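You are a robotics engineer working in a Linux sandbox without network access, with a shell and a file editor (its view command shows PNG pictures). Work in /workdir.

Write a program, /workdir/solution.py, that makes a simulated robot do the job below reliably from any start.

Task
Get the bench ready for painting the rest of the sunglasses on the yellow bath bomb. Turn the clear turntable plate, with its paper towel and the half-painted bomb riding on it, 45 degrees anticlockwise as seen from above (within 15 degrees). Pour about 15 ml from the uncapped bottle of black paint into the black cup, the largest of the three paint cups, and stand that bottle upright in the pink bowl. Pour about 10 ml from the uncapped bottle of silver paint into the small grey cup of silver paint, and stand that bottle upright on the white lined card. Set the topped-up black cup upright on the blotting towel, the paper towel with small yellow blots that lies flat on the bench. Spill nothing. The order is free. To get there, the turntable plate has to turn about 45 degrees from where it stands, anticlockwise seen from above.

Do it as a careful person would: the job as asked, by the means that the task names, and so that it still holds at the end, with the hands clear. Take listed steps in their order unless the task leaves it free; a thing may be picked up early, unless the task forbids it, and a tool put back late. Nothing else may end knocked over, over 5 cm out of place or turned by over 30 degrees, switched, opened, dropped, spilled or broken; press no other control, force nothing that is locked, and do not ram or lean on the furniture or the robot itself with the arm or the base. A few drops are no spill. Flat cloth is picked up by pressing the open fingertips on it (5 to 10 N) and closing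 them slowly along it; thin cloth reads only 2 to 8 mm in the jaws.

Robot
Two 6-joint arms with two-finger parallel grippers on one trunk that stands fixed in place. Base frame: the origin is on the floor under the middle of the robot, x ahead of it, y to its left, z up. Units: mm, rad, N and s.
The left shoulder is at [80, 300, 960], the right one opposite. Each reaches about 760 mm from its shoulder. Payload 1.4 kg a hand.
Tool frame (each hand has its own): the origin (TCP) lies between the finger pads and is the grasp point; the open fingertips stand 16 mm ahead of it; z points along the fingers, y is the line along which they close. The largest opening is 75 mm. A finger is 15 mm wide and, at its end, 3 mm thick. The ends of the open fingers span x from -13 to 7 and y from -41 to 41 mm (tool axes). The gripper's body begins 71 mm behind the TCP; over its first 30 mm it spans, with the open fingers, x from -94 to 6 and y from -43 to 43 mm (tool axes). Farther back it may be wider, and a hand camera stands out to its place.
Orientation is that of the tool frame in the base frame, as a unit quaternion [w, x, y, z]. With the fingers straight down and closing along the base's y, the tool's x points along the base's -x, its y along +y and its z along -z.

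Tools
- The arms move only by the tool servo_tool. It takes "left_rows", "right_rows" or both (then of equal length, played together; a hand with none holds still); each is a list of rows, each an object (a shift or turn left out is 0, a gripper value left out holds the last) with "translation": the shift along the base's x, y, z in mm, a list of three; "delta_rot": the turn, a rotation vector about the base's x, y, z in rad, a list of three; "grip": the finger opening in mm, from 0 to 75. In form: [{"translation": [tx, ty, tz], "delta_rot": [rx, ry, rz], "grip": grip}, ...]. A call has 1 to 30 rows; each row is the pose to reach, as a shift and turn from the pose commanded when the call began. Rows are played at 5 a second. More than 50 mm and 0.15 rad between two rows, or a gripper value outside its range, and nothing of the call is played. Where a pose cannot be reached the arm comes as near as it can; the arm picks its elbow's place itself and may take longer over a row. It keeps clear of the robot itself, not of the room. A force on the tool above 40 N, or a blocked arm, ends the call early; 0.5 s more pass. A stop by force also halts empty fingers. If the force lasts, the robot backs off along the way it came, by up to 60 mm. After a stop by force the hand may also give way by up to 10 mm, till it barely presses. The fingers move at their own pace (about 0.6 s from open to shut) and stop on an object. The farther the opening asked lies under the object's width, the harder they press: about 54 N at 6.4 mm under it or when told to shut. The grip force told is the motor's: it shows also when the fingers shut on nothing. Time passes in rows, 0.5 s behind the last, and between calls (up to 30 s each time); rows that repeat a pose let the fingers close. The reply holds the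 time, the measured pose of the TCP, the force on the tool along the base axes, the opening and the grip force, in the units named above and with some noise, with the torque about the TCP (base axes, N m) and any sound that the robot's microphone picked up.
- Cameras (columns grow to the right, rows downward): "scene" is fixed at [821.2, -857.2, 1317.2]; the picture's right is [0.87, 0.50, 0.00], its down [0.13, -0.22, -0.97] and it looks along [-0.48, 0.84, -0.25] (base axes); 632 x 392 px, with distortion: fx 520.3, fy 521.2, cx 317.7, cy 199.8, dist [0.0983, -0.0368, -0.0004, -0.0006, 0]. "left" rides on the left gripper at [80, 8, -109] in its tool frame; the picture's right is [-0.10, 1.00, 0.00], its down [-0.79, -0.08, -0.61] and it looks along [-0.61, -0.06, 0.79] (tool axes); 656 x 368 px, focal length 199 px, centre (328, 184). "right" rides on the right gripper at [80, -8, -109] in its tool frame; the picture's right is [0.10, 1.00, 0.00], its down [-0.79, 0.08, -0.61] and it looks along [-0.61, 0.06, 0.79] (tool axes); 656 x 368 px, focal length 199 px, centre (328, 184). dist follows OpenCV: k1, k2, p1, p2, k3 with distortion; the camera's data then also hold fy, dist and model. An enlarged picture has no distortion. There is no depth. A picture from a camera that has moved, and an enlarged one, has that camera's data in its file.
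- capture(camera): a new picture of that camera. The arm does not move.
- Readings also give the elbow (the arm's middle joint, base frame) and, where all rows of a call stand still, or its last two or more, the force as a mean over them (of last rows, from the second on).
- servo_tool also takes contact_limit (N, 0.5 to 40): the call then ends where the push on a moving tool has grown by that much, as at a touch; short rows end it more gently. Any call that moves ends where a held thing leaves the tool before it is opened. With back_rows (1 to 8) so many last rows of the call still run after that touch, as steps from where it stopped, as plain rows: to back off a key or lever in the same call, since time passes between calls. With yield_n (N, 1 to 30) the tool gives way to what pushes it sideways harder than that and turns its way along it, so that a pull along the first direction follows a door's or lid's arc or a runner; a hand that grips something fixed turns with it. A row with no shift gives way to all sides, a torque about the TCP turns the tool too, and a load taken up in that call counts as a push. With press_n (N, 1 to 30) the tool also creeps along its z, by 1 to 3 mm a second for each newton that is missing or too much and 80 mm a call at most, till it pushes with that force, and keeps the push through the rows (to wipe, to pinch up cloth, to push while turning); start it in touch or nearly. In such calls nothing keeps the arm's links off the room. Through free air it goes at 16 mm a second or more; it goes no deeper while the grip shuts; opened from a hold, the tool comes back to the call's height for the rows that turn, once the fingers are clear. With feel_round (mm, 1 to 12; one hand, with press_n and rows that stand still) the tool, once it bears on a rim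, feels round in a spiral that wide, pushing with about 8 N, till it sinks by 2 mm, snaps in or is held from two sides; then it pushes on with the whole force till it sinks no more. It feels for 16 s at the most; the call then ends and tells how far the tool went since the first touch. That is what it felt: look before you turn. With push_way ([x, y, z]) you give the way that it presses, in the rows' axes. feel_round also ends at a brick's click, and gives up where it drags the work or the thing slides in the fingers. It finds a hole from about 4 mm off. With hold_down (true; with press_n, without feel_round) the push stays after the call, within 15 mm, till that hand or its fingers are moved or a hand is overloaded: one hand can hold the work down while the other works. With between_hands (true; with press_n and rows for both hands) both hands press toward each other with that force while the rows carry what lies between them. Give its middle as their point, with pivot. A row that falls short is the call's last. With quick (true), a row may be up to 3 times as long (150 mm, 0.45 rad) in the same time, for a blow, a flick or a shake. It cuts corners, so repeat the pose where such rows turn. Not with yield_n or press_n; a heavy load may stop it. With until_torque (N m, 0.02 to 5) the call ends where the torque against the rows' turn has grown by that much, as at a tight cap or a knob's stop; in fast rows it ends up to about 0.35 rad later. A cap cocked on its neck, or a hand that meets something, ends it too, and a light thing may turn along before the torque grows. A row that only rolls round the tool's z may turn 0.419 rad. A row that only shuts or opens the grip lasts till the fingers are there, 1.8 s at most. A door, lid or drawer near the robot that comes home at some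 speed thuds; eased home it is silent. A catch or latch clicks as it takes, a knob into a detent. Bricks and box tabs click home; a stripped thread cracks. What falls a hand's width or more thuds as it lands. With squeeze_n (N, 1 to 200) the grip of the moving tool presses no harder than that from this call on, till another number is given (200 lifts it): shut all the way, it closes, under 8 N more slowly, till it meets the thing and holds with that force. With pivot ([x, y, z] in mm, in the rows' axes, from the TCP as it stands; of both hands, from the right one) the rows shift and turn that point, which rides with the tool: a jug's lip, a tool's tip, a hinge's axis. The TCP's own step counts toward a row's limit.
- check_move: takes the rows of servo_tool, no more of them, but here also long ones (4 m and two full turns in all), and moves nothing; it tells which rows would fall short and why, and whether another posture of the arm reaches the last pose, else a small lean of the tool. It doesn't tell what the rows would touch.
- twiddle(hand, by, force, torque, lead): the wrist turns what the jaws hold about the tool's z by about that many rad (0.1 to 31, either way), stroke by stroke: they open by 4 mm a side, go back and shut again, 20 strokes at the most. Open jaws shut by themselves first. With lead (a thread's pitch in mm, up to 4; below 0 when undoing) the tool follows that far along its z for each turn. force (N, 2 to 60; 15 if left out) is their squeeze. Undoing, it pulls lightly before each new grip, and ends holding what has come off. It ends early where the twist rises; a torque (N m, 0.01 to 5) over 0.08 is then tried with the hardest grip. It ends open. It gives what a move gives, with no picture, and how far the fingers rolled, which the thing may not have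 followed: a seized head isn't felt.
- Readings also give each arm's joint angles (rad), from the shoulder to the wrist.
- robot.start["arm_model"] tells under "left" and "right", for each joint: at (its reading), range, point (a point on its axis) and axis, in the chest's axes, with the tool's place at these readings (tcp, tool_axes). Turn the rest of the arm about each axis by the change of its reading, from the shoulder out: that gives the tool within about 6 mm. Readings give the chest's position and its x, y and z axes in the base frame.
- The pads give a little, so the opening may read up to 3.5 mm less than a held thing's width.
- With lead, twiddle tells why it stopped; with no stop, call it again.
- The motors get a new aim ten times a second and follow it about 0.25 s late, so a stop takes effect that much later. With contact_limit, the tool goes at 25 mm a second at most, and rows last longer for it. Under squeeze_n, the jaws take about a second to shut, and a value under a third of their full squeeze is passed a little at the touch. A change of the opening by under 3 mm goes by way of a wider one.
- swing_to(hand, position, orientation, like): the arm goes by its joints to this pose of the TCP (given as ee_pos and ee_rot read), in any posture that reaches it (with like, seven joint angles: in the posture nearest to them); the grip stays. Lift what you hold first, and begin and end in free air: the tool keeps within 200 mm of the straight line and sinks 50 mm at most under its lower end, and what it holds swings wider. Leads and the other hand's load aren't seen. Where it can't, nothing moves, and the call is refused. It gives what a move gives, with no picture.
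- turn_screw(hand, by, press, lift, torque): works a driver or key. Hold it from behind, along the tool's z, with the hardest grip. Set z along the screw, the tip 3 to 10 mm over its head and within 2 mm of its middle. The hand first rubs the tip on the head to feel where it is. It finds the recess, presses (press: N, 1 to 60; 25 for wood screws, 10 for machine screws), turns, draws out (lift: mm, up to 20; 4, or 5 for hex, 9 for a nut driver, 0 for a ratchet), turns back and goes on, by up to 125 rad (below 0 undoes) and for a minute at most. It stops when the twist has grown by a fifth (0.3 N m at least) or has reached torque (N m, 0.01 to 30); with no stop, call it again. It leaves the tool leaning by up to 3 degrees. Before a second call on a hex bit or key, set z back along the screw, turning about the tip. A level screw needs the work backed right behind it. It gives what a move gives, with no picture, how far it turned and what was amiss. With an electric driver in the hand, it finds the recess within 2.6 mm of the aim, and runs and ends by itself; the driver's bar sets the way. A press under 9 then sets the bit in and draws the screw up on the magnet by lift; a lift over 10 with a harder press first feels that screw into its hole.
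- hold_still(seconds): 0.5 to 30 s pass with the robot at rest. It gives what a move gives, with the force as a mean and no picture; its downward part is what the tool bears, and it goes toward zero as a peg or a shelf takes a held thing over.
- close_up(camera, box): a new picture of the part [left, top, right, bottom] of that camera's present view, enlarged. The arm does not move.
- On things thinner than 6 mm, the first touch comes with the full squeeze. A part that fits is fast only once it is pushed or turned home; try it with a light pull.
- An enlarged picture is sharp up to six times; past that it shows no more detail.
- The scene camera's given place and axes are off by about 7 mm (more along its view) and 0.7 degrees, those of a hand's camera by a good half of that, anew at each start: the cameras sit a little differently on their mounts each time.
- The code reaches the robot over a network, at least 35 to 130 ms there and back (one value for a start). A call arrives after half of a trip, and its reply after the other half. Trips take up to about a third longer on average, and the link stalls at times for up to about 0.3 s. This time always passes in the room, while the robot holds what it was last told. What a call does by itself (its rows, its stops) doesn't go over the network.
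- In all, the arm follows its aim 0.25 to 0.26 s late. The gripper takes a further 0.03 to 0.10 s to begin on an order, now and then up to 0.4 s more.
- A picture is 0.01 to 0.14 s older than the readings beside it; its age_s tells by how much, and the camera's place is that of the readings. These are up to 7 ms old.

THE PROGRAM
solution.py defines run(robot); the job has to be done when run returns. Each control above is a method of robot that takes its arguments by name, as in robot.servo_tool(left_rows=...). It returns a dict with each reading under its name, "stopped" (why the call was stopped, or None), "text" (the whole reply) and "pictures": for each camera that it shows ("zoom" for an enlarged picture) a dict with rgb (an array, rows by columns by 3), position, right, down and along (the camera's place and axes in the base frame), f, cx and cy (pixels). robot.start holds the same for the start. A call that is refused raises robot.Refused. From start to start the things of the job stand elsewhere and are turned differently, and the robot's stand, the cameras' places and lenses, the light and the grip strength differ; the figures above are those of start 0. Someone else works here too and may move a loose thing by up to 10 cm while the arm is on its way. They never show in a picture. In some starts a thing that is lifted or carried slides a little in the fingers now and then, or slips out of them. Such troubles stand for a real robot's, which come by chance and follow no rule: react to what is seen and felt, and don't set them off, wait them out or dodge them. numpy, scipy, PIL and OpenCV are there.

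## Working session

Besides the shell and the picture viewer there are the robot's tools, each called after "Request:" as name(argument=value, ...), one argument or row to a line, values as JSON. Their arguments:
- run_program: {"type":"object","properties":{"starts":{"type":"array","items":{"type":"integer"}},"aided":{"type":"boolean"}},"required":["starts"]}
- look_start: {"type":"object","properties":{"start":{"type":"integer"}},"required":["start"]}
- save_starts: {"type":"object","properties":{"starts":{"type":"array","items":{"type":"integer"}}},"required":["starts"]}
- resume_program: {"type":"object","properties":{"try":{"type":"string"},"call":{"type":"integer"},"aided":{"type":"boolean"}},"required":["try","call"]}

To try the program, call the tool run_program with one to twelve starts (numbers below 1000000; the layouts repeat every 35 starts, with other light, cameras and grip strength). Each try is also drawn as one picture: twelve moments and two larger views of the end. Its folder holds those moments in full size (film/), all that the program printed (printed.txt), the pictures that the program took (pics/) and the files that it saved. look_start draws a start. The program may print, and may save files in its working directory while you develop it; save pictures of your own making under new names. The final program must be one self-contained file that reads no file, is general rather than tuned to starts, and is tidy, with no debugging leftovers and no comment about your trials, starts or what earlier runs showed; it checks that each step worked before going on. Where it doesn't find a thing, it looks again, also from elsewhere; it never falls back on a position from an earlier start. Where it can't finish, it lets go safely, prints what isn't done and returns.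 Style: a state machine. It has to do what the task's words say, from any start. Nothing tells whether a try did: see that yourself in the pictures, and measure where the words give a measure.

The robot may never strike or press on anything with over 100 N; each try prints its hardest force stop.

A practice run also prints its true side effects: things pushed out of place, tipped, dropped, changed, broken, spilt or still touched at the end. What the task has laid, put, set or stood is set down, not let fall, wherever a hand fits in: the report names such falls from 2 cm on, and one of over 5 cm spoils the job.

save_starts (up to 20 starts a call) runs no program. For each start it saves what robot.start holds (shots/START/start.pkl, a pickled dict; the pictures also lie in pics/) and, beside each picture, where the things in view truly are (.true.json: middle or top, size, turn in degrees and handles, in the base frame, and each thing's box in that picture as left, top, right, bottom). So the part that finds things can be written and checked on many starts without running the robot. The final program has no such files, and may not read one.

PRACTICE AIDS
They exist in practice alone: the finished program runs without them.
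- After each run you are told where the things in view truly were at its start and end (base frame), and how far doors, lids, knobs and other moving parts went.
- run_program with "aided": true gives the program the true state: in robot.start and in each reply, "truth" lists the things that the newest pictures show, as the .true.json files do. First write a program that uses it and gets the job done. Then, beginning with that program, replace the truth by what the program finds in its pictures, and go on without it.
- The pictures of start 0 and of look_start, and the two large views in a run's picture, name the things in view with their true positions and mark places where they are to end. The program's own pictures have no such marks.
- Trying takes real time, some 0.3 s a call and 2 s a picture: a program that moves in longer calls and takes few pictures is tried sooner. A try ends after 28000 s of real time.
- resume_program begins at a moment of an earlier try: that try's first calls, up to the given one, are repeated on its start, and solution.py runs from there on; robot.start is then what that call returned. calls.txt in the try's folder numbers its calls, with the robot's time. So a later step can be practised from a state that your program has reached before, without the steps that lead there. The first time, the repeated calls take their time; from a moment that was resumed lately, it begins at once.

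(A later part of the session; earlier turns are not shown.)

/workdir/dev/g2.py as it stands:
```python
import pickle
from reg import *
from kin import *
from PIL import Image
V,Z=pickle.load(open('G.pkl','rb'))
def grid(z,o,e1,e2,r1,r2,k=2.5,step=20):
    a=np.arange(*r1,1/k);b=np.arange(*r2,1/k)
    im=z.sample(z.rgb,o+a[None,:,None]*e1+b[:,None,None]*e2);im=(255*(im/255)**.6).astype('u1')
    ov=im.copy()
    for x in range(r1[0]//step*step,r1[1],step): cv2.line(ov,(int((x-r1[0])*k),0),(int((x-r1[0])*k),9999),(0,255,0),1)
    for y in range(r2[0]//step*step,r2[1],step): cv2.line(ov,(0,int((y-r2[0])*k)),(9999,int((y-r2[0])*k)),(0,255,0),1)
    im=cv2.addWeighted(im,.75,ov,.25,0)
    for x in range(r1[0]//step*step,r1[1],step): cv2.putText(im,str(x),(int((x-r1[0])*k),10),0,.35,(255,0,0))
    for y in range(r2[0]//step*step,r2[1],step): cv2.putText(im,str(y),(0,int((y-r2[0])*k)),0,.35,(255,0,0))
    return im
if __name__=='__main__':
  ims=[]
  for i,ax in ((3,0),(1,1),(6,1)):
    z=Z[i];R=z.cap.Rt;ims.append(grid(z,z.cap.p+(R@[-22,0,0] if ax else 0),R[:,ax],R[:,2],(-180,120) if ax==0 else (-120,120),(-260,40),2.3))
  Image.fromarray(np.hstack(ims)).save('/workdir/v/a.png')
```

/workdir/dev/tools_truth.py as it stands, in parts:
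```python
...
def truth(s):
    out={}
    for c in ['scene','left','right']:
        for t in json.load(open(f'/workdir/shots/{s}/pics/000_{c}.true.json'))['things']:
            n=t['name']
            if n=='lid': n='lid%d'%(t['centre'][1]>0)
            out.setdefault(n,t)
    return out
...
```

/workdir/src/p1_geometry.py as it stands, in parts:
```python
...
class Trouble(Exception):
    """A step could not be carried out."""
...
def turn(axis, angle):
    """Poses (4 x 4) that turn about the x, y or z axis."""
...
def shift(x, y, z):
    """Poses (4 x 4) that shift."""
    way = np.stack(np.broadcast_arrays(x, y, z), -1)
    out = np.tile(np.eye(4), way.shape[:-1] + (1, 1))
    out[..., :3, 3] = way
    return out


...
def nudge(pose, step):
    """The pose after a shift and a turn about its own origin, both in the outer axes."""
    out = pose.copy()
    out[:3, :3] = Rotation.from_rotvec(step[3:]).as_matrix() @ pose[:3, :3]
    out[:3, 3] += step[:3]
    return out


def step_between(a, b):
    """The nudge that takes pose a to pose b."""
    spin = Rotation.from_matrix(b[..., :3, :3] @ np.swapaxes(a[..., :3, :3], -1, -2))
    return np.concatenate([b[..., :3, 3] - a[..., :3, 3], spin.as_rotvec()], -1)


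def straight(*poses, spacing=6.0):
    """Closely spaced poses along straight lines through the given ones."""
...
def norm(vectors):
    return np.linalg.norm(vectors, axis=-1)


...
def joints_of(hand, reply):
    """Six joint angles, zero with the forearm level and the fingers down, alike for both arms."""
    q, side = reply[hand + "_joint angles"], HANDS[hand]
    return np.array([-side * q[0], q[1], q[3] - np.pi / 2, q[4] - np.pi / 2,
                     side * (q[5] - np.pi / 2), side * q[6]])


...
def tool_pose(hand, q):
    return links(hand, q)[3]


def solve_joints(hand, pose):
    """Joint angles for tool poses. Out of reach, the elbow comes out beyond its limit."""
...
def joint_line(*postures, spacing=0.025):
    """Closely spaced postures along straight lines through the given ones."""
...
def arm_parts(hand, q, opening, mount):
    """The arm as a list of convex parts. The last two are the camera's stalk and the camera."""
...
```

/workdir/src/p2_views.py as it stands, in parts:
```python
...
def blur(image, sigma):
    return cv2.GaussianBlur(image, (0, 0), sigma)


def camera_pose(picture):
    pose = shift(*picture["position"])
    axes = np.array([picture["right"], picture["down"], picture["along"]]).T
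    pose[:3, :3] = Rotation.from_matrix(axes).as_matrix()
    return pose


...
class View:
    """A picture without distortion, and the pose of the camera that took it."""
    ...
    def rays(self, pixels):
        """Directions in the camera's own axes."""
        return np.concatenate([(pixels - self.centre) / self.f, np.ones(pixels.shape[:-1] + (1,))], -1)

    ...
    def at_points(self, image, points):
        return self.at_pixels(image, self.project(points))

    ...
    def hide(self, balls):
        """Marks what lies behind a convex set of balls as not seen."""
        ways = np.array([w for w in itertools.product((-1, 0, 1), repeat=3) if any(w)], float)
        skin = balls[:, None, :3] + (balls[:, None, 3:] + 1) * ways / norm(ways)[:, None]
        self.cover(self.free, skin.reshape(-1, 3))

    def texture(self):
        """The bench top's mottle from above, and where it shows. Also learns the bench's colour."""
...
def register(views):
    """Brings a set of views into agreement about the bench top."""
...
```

```bash
cd /workdir; cat > src/p5_arm.py <<'E'
# ---------------------------------------------------------------- driving an arm

FINGERTIP = np.array([6.5, 0.0, 16.5])
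FINGERTIP_BOX = [235, 110, 421, 214]
ROWS_A_CALL = 29
FAST, STEADY, GENTLE = 190.0, 90.0, 40.0


class Arm:
    """One arm. Its joints and poses are the true ones: readings plus what the pictures have shown."""

    def __init__(self, robot, hand):
        self.robot, self.hand, self.reply = robot, hand, robot.start
        self.aim = tool_pose(hand, self.read_joints)
        self.mount = np.linalg.inv(self.aim) @ camera_pose(robot.start["pictures"][hand])
        self.usual_offset = np.zeros(6)
        self.offset = np.zeros(6)
        self.opening = OPEN

    @property
    def read_joints(self):
        return joints_of(self.hand, self.reply)

    @property
    def joints(self):
        return self.read_joints + self.offset

    @property
    def pose(self):
        return tool_pose(self.hand, self.joints)

    @property
    def width(self):
        return self.reply[self.hand + "_width"]

    def parts(self):
        return arm_parts(self.hand, self.joints, self.width, self.mount)

    def rows(self, aims):
        """Servo rows for the given aims, the last of which becomes the arm's aim."""
        steps = step_between(self.aim, np.array(aims))
        self.aim = aims[-1]
        return [{"translation": s[:3].tolist(), "delta_rot": s[3:].tolist(), "grip": float(self.opening)}
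                for s in steps]

    def send(self, aims, **options):
        self.reply = self.robot.servo_tool(**{self.hand + "_rows": self.rows(aims)}, **options)
        if self.reply["stopped"]:
            self.aim = tool_pose(self.hand, self.read_joints)
            raise Trouble(f"the {self.hand} arm was stopped: {self.reply['stopped']}")

    def paced(self, path, speed, keep_lead=False):
        """Splits a path of postures into calls, each a list of aims that sets off and ends softly."""
        aims = tool_pose(self.hand, path - self.offset)
        lead = step_between(aims[0], self.aim)
        steps = step_between(aims[:-1], aims[1:])
        effort = np.max([norm(steps[:, :3]), 290 * norm(steps[:, 3:]),
                         220 * np.abs(np.diff(path, axis=0)).max(1)], 0)
        clock = np.r_[0, np.cumsum(effort + 1e-6)] / speed * 5
        calls = int(clock[-1] / (ROWS_A_CALL - 4)) + 1
        count = int(clock[-1] / calls) + 4
        pace = np.minimum(np.minimum(np.arange(count), np.arange(count)[::-1]) + 0.5, 3)
        out = []
        for call in range(calls):
            done = (call + np.cumsum(pace) / pace.sum()) / calls
            postures = np.stack([np.interp(done * clock[-1], clock, q) for q in path.T], -1)
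            out.append([nudge(aim, lead * (1 if keep_lead else 1 - part))
                        for aim, part in zip(tool_pose(self.hand, postures - self.offset), done)])
        return out

    def follow(self, path, speed, keep_lead=False):
        """Plays a path of postures. With keep_lead the aim stays as far ahead of the tool as it is."""
        for aims in self.paced(path, speed, keep_lead):
            self.send(aims + aims[-1:])

    def move(self, *poses, speed=STEADY, keep_lead=False):
        """Moves the tool along straight lines."""
        self.follow(solve_joints(self.hand, straight(self.pose, *poses)), speed, keep_lead)

    def settle(self, goal, within=1.0, tries=3):
        """Leads the aim on until the soft joints have brought the tool to the goal."""
        for _ in range(tries):
            miss = step_between(self.pose, goal)
            if norm(miss[:3]) < within and norm(miss[3:]) < 0.7 * DEG * within:
                return
            limit = np.repeat([8, 0.05], 3)
            self.send([nudge(self.aim, np.clip(0.9 * miss, -limit, limit))] * 2)

    def grip(self, opening, **options):
        self.opening = opening
        self.send([self.aim] * 3, **options)

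    def saw_from(self, camera):
        """Takes over the camera pose that a located picture has shown."""
        def misfit(extra):
            miss = step_between(tool_pose(self.hand, self.read_joints + self.usual_offset + extra),
                                camera @ np.linalg.inv(self.mount))
            return np.r_[miss[:3] / 0.15, miss[3:] / (0.08 * DEG), extra / (0.6 * DEG)]
        self.offset = self.usual_offset + least_squares(misfit, np.zeros(6)).x


def fingertips_in_camera(views, opening):
    """The point midway between the fingertips in the camera's axes, from close-ups against the bench."""
    grey = blur(np.max([view.rgb.mean(-1) for view in views], 0).astype(np.float32), 1.0)
    dark = grey < (np.percentile(grey, 60) + np.percentile(grey[-20:], 10)) / 2
    labels, count = ndimage.label(dark)
    if count < 2:
        raise Trouble("the fingertips do not show in the hand's camera")
    tips = []
    for finger in 1 + np.argsort(-np.bincount(labels.ravel())[1:])[:2]:
        pixels = np.argwhere(labels == finger)[:, ::-1]
        top = pixels[:, 1].min()
        tips.append([pixels[pixels[:, 1] <= top + 4, 0].mean(), top])
    return views[0].rays(np.array(tips)), opening + 3.3


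def mount_from_tips(rotation, rays, apart):
    """The camera's pose in the tool, given its turn and the rays to the two fingertips."""
    ways = rays @ rotation.T
    ways /= norm(ways[:, ::2])[:, None]
    mount = shift(*(FINGERTIP - ways.mean(0) * apart / abs(ways[0, 1] - ways[1, 1])))
    mount[:3, :3] = rotation
    return mount


def calibrate(arms, tips, shots, views):
    """Fits joint offsets and camera mounts to the registered views, and these to the base frame."""
    middle = np.array([550.0, 0.0, BENCH])

    def in_base(x, pose):
        out = turn("z", x[20]) @ shift(*-middle) @ pose
        out[:3, 3] = middle + (1 + x[21]) * out[:3, 3] + [300 * x[18], 300 * x[19], 0]
        return out

    def mount(x, k):
        turned = nudge(arms[k].mount, np.r_[0, 0, 0, x[9 * k + 6:9 * k + 9]])
        return mount_from_tips(turned[:3, :3], *tips[k])

    def misfit(x):
        out = [x[:18] / np.tile(np.repeat([2 * DEG, 0.35 * DEG], [6, 3]), 2)]
        for k, arm in enumerate(arms):
            readings, poses = zip(*((q, in_base(x, view.pose)) for q, view in shots[k] if view.located))
            miss = step_between(tool_pose(arm.hand, readings + x[9 * k:9 * k + 6]) @ mount(x, k), np.array(poses))
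            out.append((miss / np.repeat([1.0, 0.3 * DEG], 3)).ravel())
        return np.concatenate(out)

    fit = least_squares(misfit, np.zeros(22), loss="soft_l1", f_scale=2.0)
    mounts = [mount(fit.x, k) for k in range(len(arms))]
    for k, arm in enumerate(arms):
        arm.mount = mounts[k]
        arm.offset = arm.usual_offset = fit.x[9 * k:9 * k + 6]
    for view in views:
        view.pose = view.expected = in_base(fit.x, view.pose) if view.located else view.expected
    return np.sqrt(np.mean(fit.fun ** 2))


E
cat > dev/rec.py <<'E'

# ---- dev recorder
import pickle as _pk, traceback as _tb, time as _tm
_run = run
class _Rec:
    def __init__(s, robot):
        s._r = robot; s.start = robot.start; s.Refused = robot.Refused; s.log = [('start', {}, s._slim(robot.start))]
    def _slim(s, r):
        r = dict(r); r['pictures'] = {c: {k: v for k, v in p.items() if k != 'rgb'} for c, p in r.get('pictures', {}).items()}
        return r
    def __getattr__(s, name):
        f = getattr(s._r, name)
        def call(**kw):
            r = f(**kw); s.log.append((name, kw, s._slim(r)))
            if 'truth' in r and r['truth']: s.truth = {**s.__dict__.get('truth', {}), **{t['name']: t for t in r['truth']}}
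            return r
        return call
def run(robot):
    global ROBOT
    ROBOT = r = _Rec(robot); t = _tm.time()
    try: _run(r)
    except Exception: _tb.print_exc(); print(_tb.format_exc()[-1500:])
    finally:
        _pk.dump(r.log, open('log.pkl', 'wb')); print('real s', round(_tm.time() - t), 'cpu', round(_tm.process_time()))
E
cat > dev/ex3.py <<'E'
SURVEY = np.array([[0.0, 0.05, -0.35, -0.1, 0.0, 0.0],
                   [0.45, 0.42, -0.6, -0.1, -0.6, 1.7], [-0.2, 0.5, -0.7, -0.1, -0.6, 2.0],
                   [0.0, 0.75, -1.05, -0.4, -0.1, 1.2], [-0.5, 0.2, -0.45, -0.1, 0.0, 0.3],
                   [0.5, 0.45, -0.8, -0.1, 0.0, -0.5],
                   [0.2, 0.5, -0.7, -0.1, 0.6, -2.0], [-0.45, 0.42, -0.6, -0.1, 0.6, -1.7]])
def survey(robot):
    arms=[Arm(robot,h) for h in HANDS]
    def both(paths):
        for calls in itertools.zip_longest(*(a.paced(p,FAST) for a,p in zip(arms,paths))):
            calls=[c or [a.aim] for a,c in zip(arms,calls)];n=max(map(len,calls))+1
            r=robot.servo_tool(**{a.hand+'_rows':a.rows(c+c[-1:]*(n-len(c))) for a,c in zip(arms,calls)})
            for a in arms: a.reply=r
    if min(a.pose[2,3] for a in arms)<1020:
        both([solve_joints(a.hand,straight(a.pose,shift(0,0,max(1030-a.pose[2,3],0))@a.pose)) for a in arms])
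    shots=[[],[]];tz=[[],[]];views=[]
    for k,q in enumerate(SURVEY):
        both([joint_line(a.joints,q) for a in arms])
        for i,a in enumerate(arms):
            v=View(robot.capture(camera=a.hand)['pictures'][a.hand]);shots[i].append((a.read_joints,v));views.append(v)
            v.qs=[b.read_joints for b in arms]
            if k in (1,2,6): tz[i].append(View(robot.close_up(camera=a.hand,box=FINGERTIP_BOX)['pictures']['zoom']))
        if k==0: views.append(View(robot.capture(camera='scene')['pictures']['scene']));views[-1].qs=[b.read_joints for b in arms];sc=views[-1]
    tips=[fingertips_in_camera(z,a.width) for z,a in zip(tz,arms)]
    register(views)
    rms=calibrate(arms,tips,shots,views)
    np.set_printoptions(precision=1,suppress=True)
    print('located',sum(v.located for v in views),len(views),'rms %.2f'%rms,[(a.offset/DEG,a.mount[:3,3]) for a in arms])
    for v in views:
        for a,q in zip(arms,v.qs):
            for p in arm_parts(a.hand,q+a.offset,75,a.mount): v.hide(p)
    return arms,views,sc,both
def run(robot):
    survey(robot)
E
cat src/p1* src/p2* src/p5* dev/ex3.py dev/rec.py > solution.py; python3 - <<'E'
from solution import *
m=shift(80,8,-109)@turn('y',-0.65)
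for a,b in zip([np.array([0,.085,-.045,-.043,0,0]),*SURVEY],SURVEY):
    B=np.concatenate(arm_parts('left',joint_line(a,b),75,m)[1:],-2);B=B[B[...,0]+B[...,3]>370]
    print((B[...,2]-B[...,3]).min().round(),(tool_pose('left',b)@m)[:3,3].round(),(tool_pose('left',b)@m)[:3,2].round(2))
E
```

```text
1066.0 [ 246.  308. 1184.] [ 0.87  0.   -0.5 ]
1081.0 [ 461.  344. 1257.] [ 0.16  0.13 -0.98]
1101.0 [ 459.   88. 1259.] [ 0.05 -0.   -1.  ]
1054.0 [ 513.  182. 1158.] [ 0.71  0.48 -0.51]
1054.0 [ 245.  166. 1173.] [ 0.8  -0.23 -0.55]
1077.0 [ 298.  506. 1174.] [ 0.86  0.14 -0.49]
1073.0 [ 475.  509. 1260.] [ 0.05  0.   -1.  ]
1101.0 [ 474.  248. 1260.] [ 0.16 -0.13 -0.98]
```

Request:
run_program(
  starts=[1,4,8,10,21,28],
  aided=true,
)

```text
start 1: the program ran to its end; ended at 29 s after 31 calls; force stops 0; side effects: none; picture: runs/005_start1/film.png
truly, at the start (base frame, mm): turntable plate middle [772.0, -429.0, 916.0], turned to 0.0 degrees (shut 0.0, open 360.0); black paint bottle middle [540.0, -204.0, 951.0], turned -141.0 degrees; black paint cup middle [472.0, -347.0, 918.0], turned 11.0 degrees; pink weighing bowl middle [354.0, -220.0, 926.0], turned 108.0 degrees; silver paint bottle middle [420.0, -564.0, 951.0], turned -135.0 degrees; silver paint cup middle [468.0, -467.0, 914.0], turned -44.0 degrees; batch card middle [399.0, -655.0, 901.0], turned 162.0 degrees; blotting paper towel middle [719.0, -251.0, 900.0], its own corners [[605.0, -175.0, 900.0], [605.0, -325.0, 900.0], [833.0, -326.0, 900.0], [833.0, -176.0, 900.0]], 100% lying open; round bath bomb middle [665.0, 315.0, 947.0], turned -90.0 degrees; finished bath bomb middle [665.0, 195.0, 935.0], turned -148.0 degrees; lid middle [500.0, -720.0, 907.0],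 turned -90.0 degrees; lid middle [500.0, -40.0, 907.0], turned -90.0 degrees; blue cleaning cloth middle [651.0, 491.0, 903.0], its own corners [[564.0, 578.0, 903.0], [564.0, 413.0, 904.0], [728.0, 410.0, 908.0], [729.0, 573.0, 903.0]], 100% lying open; mint green paintbrush middle [637.0, -345.0, 904.0], turned -12.0 degrees; unpainted bath bomb middle [670.0, 85.0, 935.0], turned -145.0 degrees
truly, at the end (base frame, mm): turntable plate middle [772.0, -429.0, 916.0], turned to 0.0 degrees (shut 0.0, open 360.0); black paint bottle middle [540.0, -204.0, 951.0], turned -141.0 degrees; black paint cup middle [472.0, -347.0, 918.0], turned 11.0 degrees; pink weighing bowl middle [354.0, -220.0, 926.0], turned 108.0 degrees; silver paint bottle middle [420.0, -564.0, 951.0], turned -135.0 degrees; silver paint cup middle [468.0, -467.0, 914.0], turned -44.0 degrees; batch card middle [399.0, -655.0, 901.0], turned 162.0 degrees; blotting paper towel middle [719.0, -251.0, 900.0], its own corners [[605.0, -175.0, 900.0], [605.0, -325.0, 900.0], [833.0, -326.0, 900.0], [833.0, -176.0, 900.0]], 100% lying open; mint green paintbrush middle [637.0, -345.0, 904.0], turned -12.0 degrees; round bath bomb middle [665.0, 315.0, 947.0], turned -90.0 degrees; finished bath bomb middle [665.0, 195.0, 935.0], turned -148.0 degrees; unpainted bath bomb middle [670.0, 85.0, 935.0], turned -145.0 degrees; drying rack middle [730.0, 200.0, 909.0], turned -90.0 degrees; half-painted bath bomb middle [766.0, -428.0, 936.0], turned -90.0 degrees; sprayed paper towel middle [762.0, -432.0, 918.0], its own corners [[652.0, -421.0, 915.0], [726.0, -536.0, 915.0], [872.0, -443.0, 918.0], [798.0, -327.0, 919.0]], 100% lying open; lid middle [500.0, -40.0, 907.0], turned -90.0 degrees
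truly, parts that move: turntable plate turns from 0 (shut) to 360 (open) degrees: 0 at the start, 0 to 0 on the way, 0 at the end
located 17 17 rms 0.88 [(array([-1.7,  0.7, -1.7,  0.3,  0.6,  1.2]), array([  80.2,    7.7, -110.8])), (array([-1.7,  1.1, -0.9,  4.3, -0.3,  2.2]), array([  74.4,   -7. , -103.9]))]
real s 71 cpu 9

start 4: the program ran to its end; ended at 30 s after 31 calls; force stops 0; side effects: none; picture: runs/005_start4/film.png
truly, at the start (base frame, mm): turntable plate middle [772.0, 71.0, 916.0], turned to 0.0 degrees (shut 0.0, open 360.0); black paint bottle middle [531.0, 375.0, 951.0], turned 123.0 degrees; black paint cup middle [540.0, 267.0, 918.0], turned -83.0 degrees; pink weighing bowl middle [358.0, 261.0, 926.0], turned -45.0 degrees; silver paint bottle middle [523.0, -110.0, 951.0], turned 83.0 degrees; silver paint cup middle [493.0, 37.0, 914.0], turned -112.0 degrees; batch card middle [399.0, -137.0, 901.0], turned -17.0 degrees; blotting paper towel middle [719.0, 249.0, 900.0], its own corners [[605.0, 325.0, 900.0], [605.0, 175.0, 900.0], [833.0, 174.0, 900.0], [833.0, 324.0, 900.0]], 100% lying open; lid middle [500.0, 460.0, 907.0], turned -90.0 degrees; lid middle [500.0, -220.0, 907.0], turned -90.0 degrees; mint green paintbrush middle [637.0, 155.0, 904.0], turned -12.0 degrees; stirring stick middle [670.0, 365.0, 901.0], turned -12.0 degrees; blue mould plunger middle [640.0, -345.0, 932.0], turned -90.0 degrees
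truly, at the end (base frame, mm): turntable plate middle [772.0, 71.0, 916.0], turned to 0.0 degrees (shut 0.0, open 360.0); black paint bottle middle [531.0, 375.0, 951.0], turned 123.0 degrees; black paint cup middle [540.0, 267.0, 918.0], turned -83.0 degrees; pink weighing bowl middle [358.0, 261.0, 926.0], turned -45.0 degrees; silver paint bottle middle [523.0, -110.0, 951.0], turned 83.0 degrees; silver paint cup middle [493.0, 37.0, 914.0], turned -112.0 degrees; batch card middle [399.0, -137.0, 901.0], turned -17.0 degrees; blotting paper towel middle [719.0, 249.0, 900.0], its own corners [[605.0, 325.0, 900.0], [605.0, 175.0, 900.0], [833.0, 174.0, 900.0], [833.0, 324.0, 900.0]], 100% lying open; blue mould plunger middle [640.0, -345.0, 932.0], turned -90.0 degrees; lid middle [500.0, -220.0, 907.0], turned -90.0 degrees; mint green paintbrush middle [637.0, 155.0, 904.0], turned -12.0 degrees; blue mould sleeve middle [700.0, -240.0, 937.0], turned -90.0 degrees; lid middle [500.0, 460.0, 907.0], turned -90.0 degrees; stirring stick middle [670.0, 365.0, 901.0], turned -12.0 degrees; teaspoon middle [655.0, -485.0, 907.0], turned -6.0 degrees; blue mould base middle [700.0, -240.0, 906.0], turned -90.0 degrees
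truly, parts that move: turntable plate turns from 0 (shut) to 360 (open) degrees: 0 at the start, 0 to 0 on the way, 0 at the end; kitchen scale tare button slides from 0 (shut) to 2 (open) mm: -0 at the start, -0 to -0 on the way, -0 at the end
located 17 17 rms 0.93 [(array([ 0.2,  0.5, -0.9,  2.5,  0.9, -0.3]), array([  83.8,    3.5, -109.6])), (array([ 2.2,  0.7, -1.3,  1.3, -4. ,  3.5]), array([  79.7,   -9.2, -109.3]))]
real s 69 cpu 9

start 8: the program ran to its end; ended at 30 s after 31 calls; force stops 0; side effects: none; picture: runs/005_start8/film.png
truly, at the start (base frame, mm): turntable plate middle [772.0, 171.0, 916.0], turned to 0.0 degrees (shut 0.0, open 360.0); black paint bottle middle [519.0, 380.0, 951.0], turned 147.0 degrees; black paint cup middle [388.0, 226.0, 918.0], turned 57.0 degrees; pink weighing bowl middle [360.0, 453.0, 926.0], turned 139.0 degrees; silver paint bottle middle [548.0, 77.0, 951.0], turned -70.0 degrees; silver paint cup middle [486.0, 281.0, 914.0], turned 76.0 degrees; batch card middle [376.0, 47.0, 901.0], turned 60.0 degrees; blotting paper towel middle [719.0, 349.0, 900.0], its own corners [[605.0, 425.0, 900.0], [605.0, 275.0, 900.0], [833.0, 274.0, 900.0], [833.0, 424.0, 900.0]], 100% lying open; lid middle [500.0, 560.0, 907.0], turned -90.0 degrees; mint green paintbrush middle [637.0, 255.0, 904.0], turned -12.0 degrees; stirring stick middle [670.0, 465.0, 901.0], turned -12.0 degrees; lid middle [500.0, -120.0, 907.0], turned -90.0 degrees
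truly, at the end (base frame, mm): turntable plate middle [772.0, 171.0, 916.0], turned to 0.0 degrees (shut 0.0, open 360.0); black paint bottle middle [519.0, 380.0, 951.0], turned 147.0 degrees; black paint cup middle [388.0, 226.0, 918.0], turned 57.0 degrees; pink weighing bowl middle [360.0, 453.0, 926.0], turned 139.0 degrees; silver paint bottle middle [548.0, 77.0, 951.0], turned -70.0 degrees; silver paint cup middle [486.0, 281.0, 914.0], turned 76.0 degrees; batch card middle [376.0, 47.0, 901.0], turned 60.0 degrees; blotting paper towel middle [719.0, 349.0, 900.0], its own corners [[605.0, 425.0, 900.0], [605.0, 275.0, 900.0], [833.0, 274.0, 900.0], [833.0, 424.0, 900.0]], 100% lying open; mint green paintbrush middle [637.0, 255.0, 904.0], turned -12.0 degrees; blue mould plunger middle [640.0, -245.0, 932.0], turned -90.0 degrees; teaspoon middle [655.0, -385.0, 907.0], turned -6.0 degrees; kitchen scale middle [700.0, -520.0, 909.0], turned -90.0 degrees; lid middle [500.0, -120.0, 907.0], turned -90.0 degrees; half-painted bath bomb middle [766.0, 172.0, 936.0], turned -90.0 degrees; sprayed paper towel middle [762.0, 168.0, 918.0], its own corners [[652.0, 179.0, 915.0], [726.0, 64.0, 915.0], [872.0, 157.0, 918.0], [798.0, 273.0, 919.0]], 100% lying open; blue mould sleeve middle [700.0, -140.0, 937.0], turned -90.0 degrees
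truly, parts that move: turntable plate turns from 0 (shut) to 360 (open) degrees: 0 at the start, 0 to 0 on the way, 0 at the end; kitchen scale tare button slides from 0 (shut) to 2 (open) mm: -0 at the start, -0 to -0 on the way, -0 at the end
located 17 17 rms 0.95 [(array([-0.1,  0.2, -0.3, -0.8,  1.3,  3. ]), array([  86. ,    9.2, -116.2])), (array([-1. ,  0.6, -0.7, -0.1,  2.4, -4.4]), array([  82.6,  -11. , -112.4]))]
real s 66 cpu 9

start 10: the program ran to its end; ended at 32 s after 32 calls; force stops 0; side effects: none; picture: runs/005_start10/film.png
truly, at the start (base frame, mm): turntable plate middle [822.0, 21.0, 916.0], turned to 0.0 degrees (shut 0.0, open 360.0); black paint bottle middle [495.0, 366.0, 951.0], turned 47.0 degrees; black paint cup middle [563.0, 209.0, 918.0], turned 8.0 degrees; pink weighing bowl middle [407.0, 233.0, 926.0], turned -151.0 degrees; silver paint bottle middle [520.0, -190.0, 951.0], turned 111.0 degrees; silver paint cup middle [425.0, 25.0, 914.0], turned 101.0 degrees; batch card middle [481.0, -114.0, 901.0], turned 174.0 degrees; blotting paper towel middle [769.0, 199.0, 900.0], its own corners [[655.0, 275.0, 900.0], [655.0, 125.0, 900.0], [883.0, 124.0, 900.0], [883.0, 274.0, 900.0]], 100% lying open; lid middle [550.0, -270.0, 907.0], turned -90.0 degrees; lid middle [550.0, 410.0, 907.0], turned -90.0 degrees; blue mould plunger middle [690.0, -395.0, 932.0], turned -90.0 degrees; stirring stick middle [720.0, 315.0, 901.0], turned -12.0 degrees; blue mould sleeve middle [750.0, -290.0, 937.0], turned -90.0 degrees
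truly, at the end (base frame, mm): turntable plate middle [822.0, 21.0, 916.0], turned to 0.0 degrees (shut 0.0, open 360.0); black paint bottle middle [495.0, 366.0, 951.0], turned 47.0 degrees; black paint cup middle [563.0, 209.0, 918.0], turned 8.0 degrees; pink weighing bowl middle [407.0, 233.0, 926.0], turned -151.0 degrees; silver paint bottle middle [520.0, -190.0, 951.0], turned 111.0 degrees; silver paint cup middle [425.0, 25.0, 914.0], turned 101.0 degrees; batch card middle [481.0, -114.0, 901.0], turned 174.0 degrees; blotting paper towel middle [769.0, 199.0, 900.0], its own corners [[655.0, 275.0, 900.0], [655.0, 125.0, 900.0], [883.0, 124.0, 900.0], [883.0, 274.0, 900.0]], 100% lying open; lid middle [550.0, -270.0, 907.0], turned -90.0 degrees; blue mould plunger middle [690.0, -395.0, 932.0], turned -90.0 degrees; lid middle [550.0, 410.0, 907.0], turned -90.0 degrees; mint green paintbrush middle [687.0, 105.0, 904.0], turned -12.0 degrees; blue mould sleeve middle [750.0, -290.0, 937.0], turned -90.0 degrees; stirring stick middle [720.0, 315.0, 901.0], turned -12.0 degrees; blue mould base middle [750.0, -290.0, 906.0], turned -90.0 degrees; teaspoon middle [705.0, -535.0, 907.0], turned -6.0 degrees
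truly, parts that move: turntable plate turns from 0 (shut) to 360 (open) degrees: 0 at the start, 0 to 0 on the way, 0 at the end; kitchen scale tare button slides from 0 (shut) to 2 (open) mm: -0 at the start, -0 to -0 on the way, -0 at the end
located 17 17 rms 0.61 [(array([ 0.2,  0.3, -0.5,  0.3, -0.2,  0.1]), array([  84. ,    5.4, -106.3])), (array([ 0.1,  0.5, -0.9,  0.4, -0.1,  0.1]), array([  76. ,   -3.8, -102.4]))]
real s 72 cpu 9

start 21: the program ran to its end; ended at 30 s after 31 calls; force stops 0; side effects: none; picture: runs/005_start21/film.png
truly, at the start (base frame, mm): turntable plate middle [772.0, 21.0, 916.0], turned to 0.0 degrees (shut 0.0, open 360.0); black paint bottle middle [518.0, 331.0, 951.0], turned -159.0 degrees; black paint cup middle [403.0, 118.0, 918.0], turned 172.0 degrees; pink weighing bowl middle [402.0, 238.0, 926.0], turned 107.0 degrees; silver paint bottle middle [516.0, 17.0, 951.0], turned 169.0 degrees; silver paint cup middle [371.0, 20.0, 914.0], turned 81.0 degrees; batch card middle [422.0, -171.0, 901.0], turned -13.0 degrees; blotting paper towel middle [719.0, 199.0, 900.0], its own corners [[605.0, 275.0, 900.0], [605.0, 125.0, 900.0], [833.0, 124.0, 900.0], [833.0, 274.0, 900.0]], 100% lying open; lid middle [500.0, -270.0, 907.0], turned -90.0 degrees; stirring stick middle [670.0, 315.0, 901.0], turned -12.0 degrees; mint green paintbrush middle [637.0, 105.0, 904.0], turned -12.0 degrees; blue mould plunger middle [640.0, -395.0, 932.0], turned -90.0 degrees; unpainted bath bomb middle [670.0, 535.0, 935.0], turned -145.0 degrees
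truly, at the end (base frame, mm): turntable plate middle [772.0, 21.0, 916.0], turned to 0.0 degrees (shut 0.0, open 360.0); black paint bottle middle [518.0, 331.0, 951.0], turned -159.0 degrees; black paint cup middle [403.0, 118.0, 918.0], turned 172.0 degrees; pink weighing bowl middle [402.0, 238.0, 926.0], turned 107.0 degrees; silver paint bottle middle [516.0, 17.0, 951.0], turned 169.0 degrees; silver paint cup middle [371.0, 20.0, 914.0], turned 81.0 degrees; batch card middle [422.0, -171.0, 901.0], turned -13.0 degrees; blotting paper towel middle [719.0, 199.0, 900.0], its own corners [[605.0, 275.0, 900.0], [605.0, 125.0, 900.0], [833.0, 124.0, 900.0], [833.0, 274.0, 900.0]], 100% lying open; lid middle [500.0, -270.0, 907.0], turned -90.0 degrees; blue mould plunger middle [640.0, -395.0, 932.0], turned -90.0 degrees; lid middle [500.0, 410.0, 907.0], turned -90.0 degrees; mint green paintbrush middle [637.0, 105.0, 904.0], turned -12.0 degrees; blue mould sleeve middle [700.0, -290.0, 937.0], turned -90.0 degrees; stirring stick middle [670.0, 315.0, 901.0], turned -12.0 degrees; blue mould base middle [700.0, -290.0, 906.0], turned -90.0 degrees; teaspoon middle [655.0, -535.0, 907.0], turned -6.0 degrees
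truly, parts that move: turntable plate turns from 0 (shut) to 360 (open) degrees: 0 at the start, 0 to 0 on the way, 0 at the end; kitchen scale tare button slides from 0 (shut) to 2 (open) mm: -0 at the start, -0 to -0 on the way, -0 at the end
located 17 17 rms 0.66 [(array([ 0.7,  0.4, -0.8, -0.8, -0.5,  0.1]), array([  79.3,    4.8, -110.2])), (array([ 0.3,  0.4, -0.9, -1.7,  0.4, -1.1]), array([  81.5,   -9.3, -106.6]))]
real s 69 cpu 9

start 28: the program ran to its end; ended at 32 s after 32 calls; force stops 0; side effects: none; picture: runs/005_start28/film.png
truly, at the start (base frame, mm): turntable plate middle [822.0, 21.0, 916.0], turned to 0.0 degrees (shut 0.0, open 360.0); black paint bottle middle [587.0, 172.0, 951.0], turned -3.0 degrees; black paint cup middle [501.0, 113.0, 918.0], turned -33.0 degrees; pink weighing bowl middle [405.0, 280.0, 926.0], turned -2.0 degrees; silver paint bottle middle [534.0, -49.0, 951.0], turned -96.0 degrees; silver paint cup middle [441.0, 5.0, 914.0], turned 117.0 degrees; batch card middle [402.0, -108.0, 901.0], turned 4.0 degrees; blotting paper towel middle [769.0, 199.0, 900.0], its own corners [[655.0, 275.0, 900.0], [655.0, 125.0, 900.0], [883.0, 124.0, 900.0], [883.0, 274.0, 900.0]], 100% lying open; lid middle [550.0, -270.0, 907.0], turned -90.0 degrees; lid middle [550.0, 410.0, 907.0], turned -90.0 degrees; blue mould plunger middle [690.0, -395.0, 932.0], turned -90.0 degrees; blue mould sleeve middle [750.0, -290.0, 937.0], turned -90.0 degrees
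truly, at the end (base frame, mm): turntable plate middle [822.0, 21.0, 916.0], turned to 0.0 degrees (shut 0.0, open 360.0); black paint bottle middle [587.0, 172.0, 951.0], turned -3.0 degrees; black paint cup middle [501.0, 113.0, 918.0], turned -33.0 degrees; pink weighing bowl middle [405.0, 280.0, 926.0], turned -2.0 degrees; silver paint bottle middle [534.0, -49.0, 951.0], turned -96.0 degrees; silver paint cup middle [441.0, 5.0, 914.0], turned 117.0 degrees; batch card middle [402.0, -108.0, 901.0], turned 4.0 degrees; blotting paper towel middle [769.0, 199.0, 900.0], its own corners [[655.0, 275.0, 900.0], [655.0, 125.0, 900.0], [883.0, 124.0, 900.0], [883.0, 274.0, 900.0]], 100% lying open; lid middle [550.0, -270.0, 907.0], turned -90.0 degrees; blue mould plunger middle [690.0, -395.0, 932.0], turned -90.0 degrees; lid middle [550.0, 410.0, 907.0], turned -90.0 degrees; mint green paintbrush middle [687.0, 105.0, 904.0], turned -12.0 degrees; blue mould sleeve middle [750.0, -290.0, 937.0], turned -90.0 degrees; stirring stick middle [720.0, 315.0, 901.0], turned -12.0 degrees; blue mould base middle [750.0, -290.0, 906.0], turned -90.0 degrees; teaspoon middle [705.0, -535.0, 907.0], turned -6.0 degrees
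truly, parts that move: turntable plate turns from 0 (shut) to 360 (open) degrees: 0 at the start, 0 to 0 on the way, 0 at the end; kitchen scale tare button slides from 0 (shut) to 2 (open) mm: -0 at the start, -0 to -0 on the way, -0 at the end
located 17 17 rms 0.77 [(array([ 0.3,  0.9, -0.9,  4.2,  2.4,  2.4]), array([  80.3,    7.3, -103.4])), (array([ 1.4,  0.9, -1.6,  3. , -2.2, -0.6]), array([  82.9,   -9. , -109.2]))]
real s 74 cpu 9
```

```bash
cd /workdir
ls runs/005_start1/pics | head -14 | tr '\n' ' '; cat > dev/replay.py <<'E'
import pickle,glob,numpy as np,os
from PIL import Image
class End(BaseException): pass
class Replay:
    class Refused(Exception): pass
    def __init__(s,d):
        s.d=glob.glob('/workdir/runs/'+d)[0];s.log=pickle.load(open(s.d+'/log.pkl','rb'));s.i=0;s.start=s.get(0)
        s.truth={}
        for n,k,r in s.log[::-1]:
            for t in r.get('truth') or []: s.truth[t['name']]=t
    def get(s,i):
        r=dict(s.log[i][2]);r['pictures']={c:{**p,'rgb':np.array(Image.open(f'{s.d}/pics/{i:03d}_{c}.png').convert('RGB'))} for c,p in r['pictures'].items()}
        return r
    def __getattr__(s,name):
        def call(**kw):
            s.i+=1
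            if s.i>=len(s.log) or s.log[s.i][0]!=name or s.log[s.i][1].get('camera')!=kw.get('camera'): raise End(s.i,name)
            return s.get(s.i)
        return call
E
cat > dev/s1.py <<'E'
import sys;sys.path[:0]=['/workdir','/workdir/dev']
from replay import *
exec(''.join(open('/workdir/'+f).read() for f in ('src/p1_geometry.py','src/p2_views.py','src/p5_arm.py','dev/ex3.py')))
ims=[]
for s in (1,4,8,10,21,28):
    R=Replay(f'005_start{s}');arms,views,sc,_=survey(R)
    for v in views: v.texture()
    pickle.dump(([v.__dict__ for v in views],R.truth),open(f'/workdir/dev/sv{s}.pkl','wb'))
    T=R.truth
    def tone(n,z,off=(0,0)):
        c=np.array(T[n]['centre'])+[*off,0];c[2]=z;o=[]
        for v in views:
            if v.at_points(v.free,c[None,None])[0,0]>.9: o.append(v.at_points(blur(v.tones,1),c[None,None])[0,0]-v.bench_tone)
        return np.median(o,0).round(2)
    np.set_printoptions(precision=2,linewidth=200)
    print(s,'bench',views[3].bench_tone,'BC',tone('black paint cup',925,(22,0)),'SC',tone('silver paint cup',920),'BB',tone('black paint bottle',915),'SB',tone('silver paint bottle',915),'bowl',tone('pink weighing bowl',930),'card',tone('batch card',901),'towel',tone('blotting paper towel',901),'tt',tone('turntable plate',918,(-80,0)),'bomb',tone('turntable plate',930,(-15,0)))
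    if s in (4,21): ims+=[np.where(v.free[...,None]>.5,v.rgb,v.rgb//2+np.uint8([0,60,0])) for v in (views[5],views[6],views[7])]
Image.fromarray(np.vstack([np.hstack(ims[:3]),np.hstack(ims[3:])])).save('/workdir/v/a.png')
E
python3 dev/s1.py | grep -v located
```

```text
000_left.json 000_left.png 000_right.json 000_right.png 000_scene.json 000_scene.png 002_left.json 002_left.png 003_right.json 003_right.png 004_scene.json 004_scene.png 006_left.json 006_left.png Traceback (most recent call last):
  File "/workdir/dev/s1.py", line 6, in <module>
    R=Replay(f'005_start{s}');arms,views,sc,_=survey(R)
                                              ~~~~~~^^^
  File "<string>", line 594, in survey
  File "/workdir/dev/replay.py", line 18, in call
    return s.get(s.i)
           ~~~~~^^^^^
  File "/workdir/dev/replay.py", line 12, in get
    r=dict(s.log[i][2]);r['pictures']={c:{**p,'rgb':np.array(Image.open(f'{s.d}/pics/{i:03d}_{c}.png').convert('RGB'))} for c,p in r['pictures'].items()}
                                                             ~~~~~~~~~~^^^^^^^^^^^^^^^^^^^^^^^^^^^^^^^
    fp = builtins.open(filename, "rb")
FileNotFoundError: [Errno 2] No such file or directory: '/workdir/runs/005_start1/pics/011_left.png'
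```

View /workdir/v/a.png

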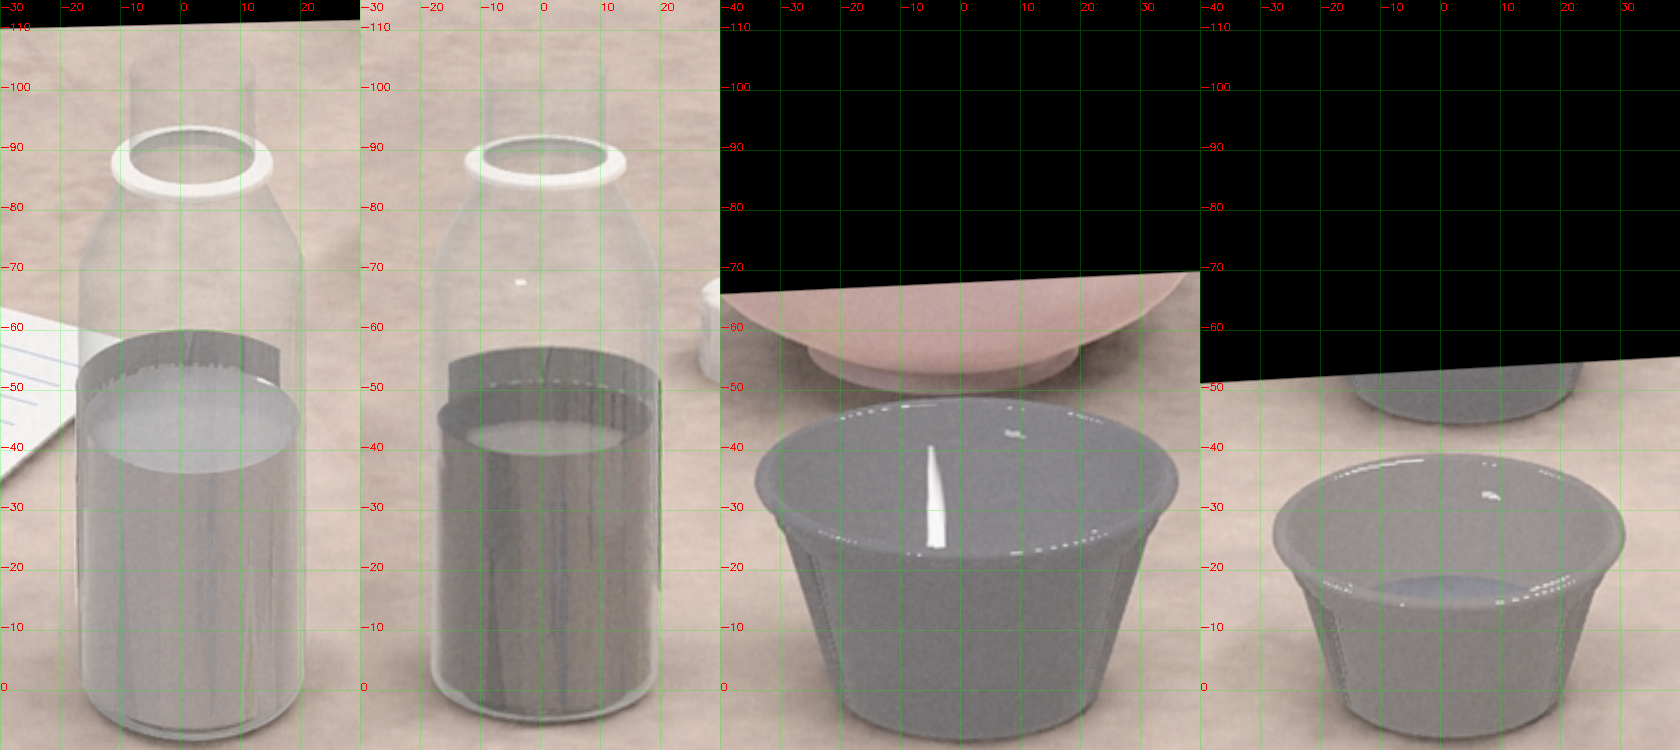

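```bash
cd /workdir; ls runs/005_start1/pics | grep png | tr '\n' ' '; echo; ls runs/004_start0/pics | grep -c png; cat runs/005_start1/calls.txt | tr '\n' ';'; df -h /workdir /tmp | cat; du -sh runs/*
```

```text
000_left.png 000_right.png 000_scene.png 002_left.png 003_right.png 004_scene.png 006_left.png 007_zoom.png 008_right.png 009_zoom.png 012_left.png 013_zoom.png 014_right.png 015_zoom.png 018_left.png 019_right.png 021_left.png 022_right.png 025_left.png 026_right.png 028_left.png 029_zoom.png 030_right.png 031_zoom.png 034_left.png 035_right.png 
72
1 2.6 s servo_tool;2 2.6 s capture;3 2.7 s capture;4 2.8 s capture;5 7.5 s servo_tool;6 7.6 s capture;7 7.6 s close_up;8 7.7 s capture;9 7.8 s close_up;10 10.7 s servo_tool;11 10.8 s capture;12 10.8 s close_up;13 10.9 s capture;14 10.9 s close_up;15 14.1 s servo_tool;16 14.2 s capture;17 14.2 s capture;18 17.8 s servo_tool;19 17.9 s capture;20 17.9 s capture;21 21.5 s servo_tool;22 21.5 s capture;23 21.6 s capture;24 26.0 s servo_tool;25 26.0 s capture;26 26.1 s close_up;27 26.1 s capture;28 26.2 s close_up;29 29.2 s servo_tool;30 29.2 s capture;31 29.3 s capture;Filesystem      Size  Used Avail Use% Mounted on
/dev/vda        252G  1.7G   80G   3% /
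/dev/vda        252G  1.7G   80G   3% /
34M	runs/003_start0
76M	runs/004_start0
13M	runs/005_start1
14M	runs/005_start10
14M	runs/005_start21
13M	runs/005_start28
13M	runs/005_start4
12M	runs/005_start8
```

```bash
cd /workdir; python3 - <<'E'
s=open('dev/replay.py').read()
s=s.replace("s.i=0;s.start=s.get(0)","s.i=0\n        F=sorted((f for f in glob.glob(s.d+'/pics/*.png') if '/000_' not in f),key=lambda f:int(os.path.basename(f).split('_')[0]));I=[i for i,l in enumerate(s.log) if i and l[2]['pictures']]\n        assert len(F)==len(I),(len(F),len(I));s.files=dict(zip(I,F));s.start=s.get(0)")
s=s.replace("Image.open(f'{s.d}/pics/{i:03d}_{c}.png')","Image.open(s.files[i] if i else f'{s.d}/pics/000_{c}.png')")
open('dev/replay.py','w').write(s)
E
python3 dev/s1.py | grep -v located
```

```text
1 bench [5.1  0.12 0.09] BC [-0.26 -0.03 -0.03] SC [-0.48 -0.09 -0.08] BB [-0.54 -0.02 -0.  ] SB [-0.17 -0.01 -0.01] bowl [ 0.01  0.05 -0.08] card [ 0.3  -0.13 -0.08] towel [ 0.25 -0.07 -0.04] tt [ 0.29 -0.07 -0.03] bomb [-0.13  0.05  0.61]
4 bench [5.2  0.12 0.07] BC [-0.69 -0.12 -0.12] SC [-0.46 -0.13 -0.15] BB [-0.75 -0.06 -0.03] SB [-0.39 -0.09 -0.07] bowl [ 0.14  0.05 -0.09] card [ 0.32 -0.12 -0.08] towel [ 0.3  -0.08 -0.06] tt [ 0.28 -0.07 -0.02] bomb [-0.2   0.08  0.62]
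8 bench [5.08 0.15 0.1 ] BC [-0.85 -0.12 -0.13] SC [-0.43 -0.13 -0.15] BB [-0.95 -0.08 -0.04] SB [-0.29 -0.06 -0.03] bowl [ 0.08  0.06 -0.07] card [ 0.28 -0.13 -0.08] towel [ 0.28 -0.07 -0.06] tt [ 0.28 -0.07 -0.03] bomb [-0.26  0.06  0.61]
10 bench [5.21 0.   0.02] BC [-0.65 -0.12 -0.13] SC [-0.46 -0.14 -0.16] BB [-0.69 -0.08 -0.05] SB [-0.43 -0.1  -0.08] bowl [ 0.1   0.06 -0.1 ] card [ 0.27 -0.13 -0.09] towel [ 0.27 -0.08 -0.06] tt [ 0.27 -0.07 -0.03] bomb [-0.25  0.06  0.63]
21 bench [5.06 0.17 0.15] BC [-1.17 -0.12 -0.14] SC [-0.52 -0.14 -0.16] BB [-0.89 -0.08 -0.04] SB [-0.51 -0.09 -0.07] bowl [ 0.16  0.05 -0.09] card [ 0.32 -0.14 -0.09] towel [ 0.29 -0.07 -0.06] tt [ 0.27 -0.07 -0.04] bomb [-0.39  0.09  0.72]
28 bench [5.21 0.09 0.05] BC [-0.67 -0.12 -0.12] SC [-0.5  -0.12 -0.13] BB [-0.18 -0.05 -0.02] SB [-0.29 -0.07 -0.06] bowl [-0.04  0.06 -0.07] card [ 0.28 -0.12 -0.07] towel [ 0.28 -0.08 -0.06] tt [ 0.26 -0.07 -0.02] bomb [-0.21  0.07  0.59]
```

```bash
cd /workdir/dev; cat > g4.py <<'E'
from g2 import *
L=pickle.load(open('/workdir/runs/003_start0/log.pkl','rb'))
zs=[View(r['pictures']['zoom']) for t,r in L if t=='sz']
S=V[-1];z3=zs[3];z3.t,z3.R=S.t,S.R
a=np.radians(31);u=np.array([np.cos(a),np.sin(a),0]);v=np.array([-np.sin(a),np.cos(a),0])
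ims=[grid(z,np.array([772,-29,h]),u,-v,(-110,110),(-110,110),2.8,20) for z,h in ((Z[19],917),(Z[24],917),(z3,917))]
ims=[(255*(i/255)**2.2).astype('u1') for i in ims]
im2=[grid(z,np.array([772,-29,900])+v*d,u,np.array([0,0,-1.]),(-110,110),(-40,30),4.2,10) for z,d in ((Z[24],75),(z3,-75))]
im2=[(255*(i/255)**2.2).astype('u1') for i in im2]
print(Z[24].t,Z[19].t)
Image.fromarray(np.vstack([np.hstack(ims)[:,:1848],np.hstack(im2)[:,:1848]])).save('/workdir/v/a.png')
E
python3 g4.py
```

```text
[ 477.10310338  112.95497295 1040.15404204] [ 560.25907967   64.69381312 1140.25199871]
```

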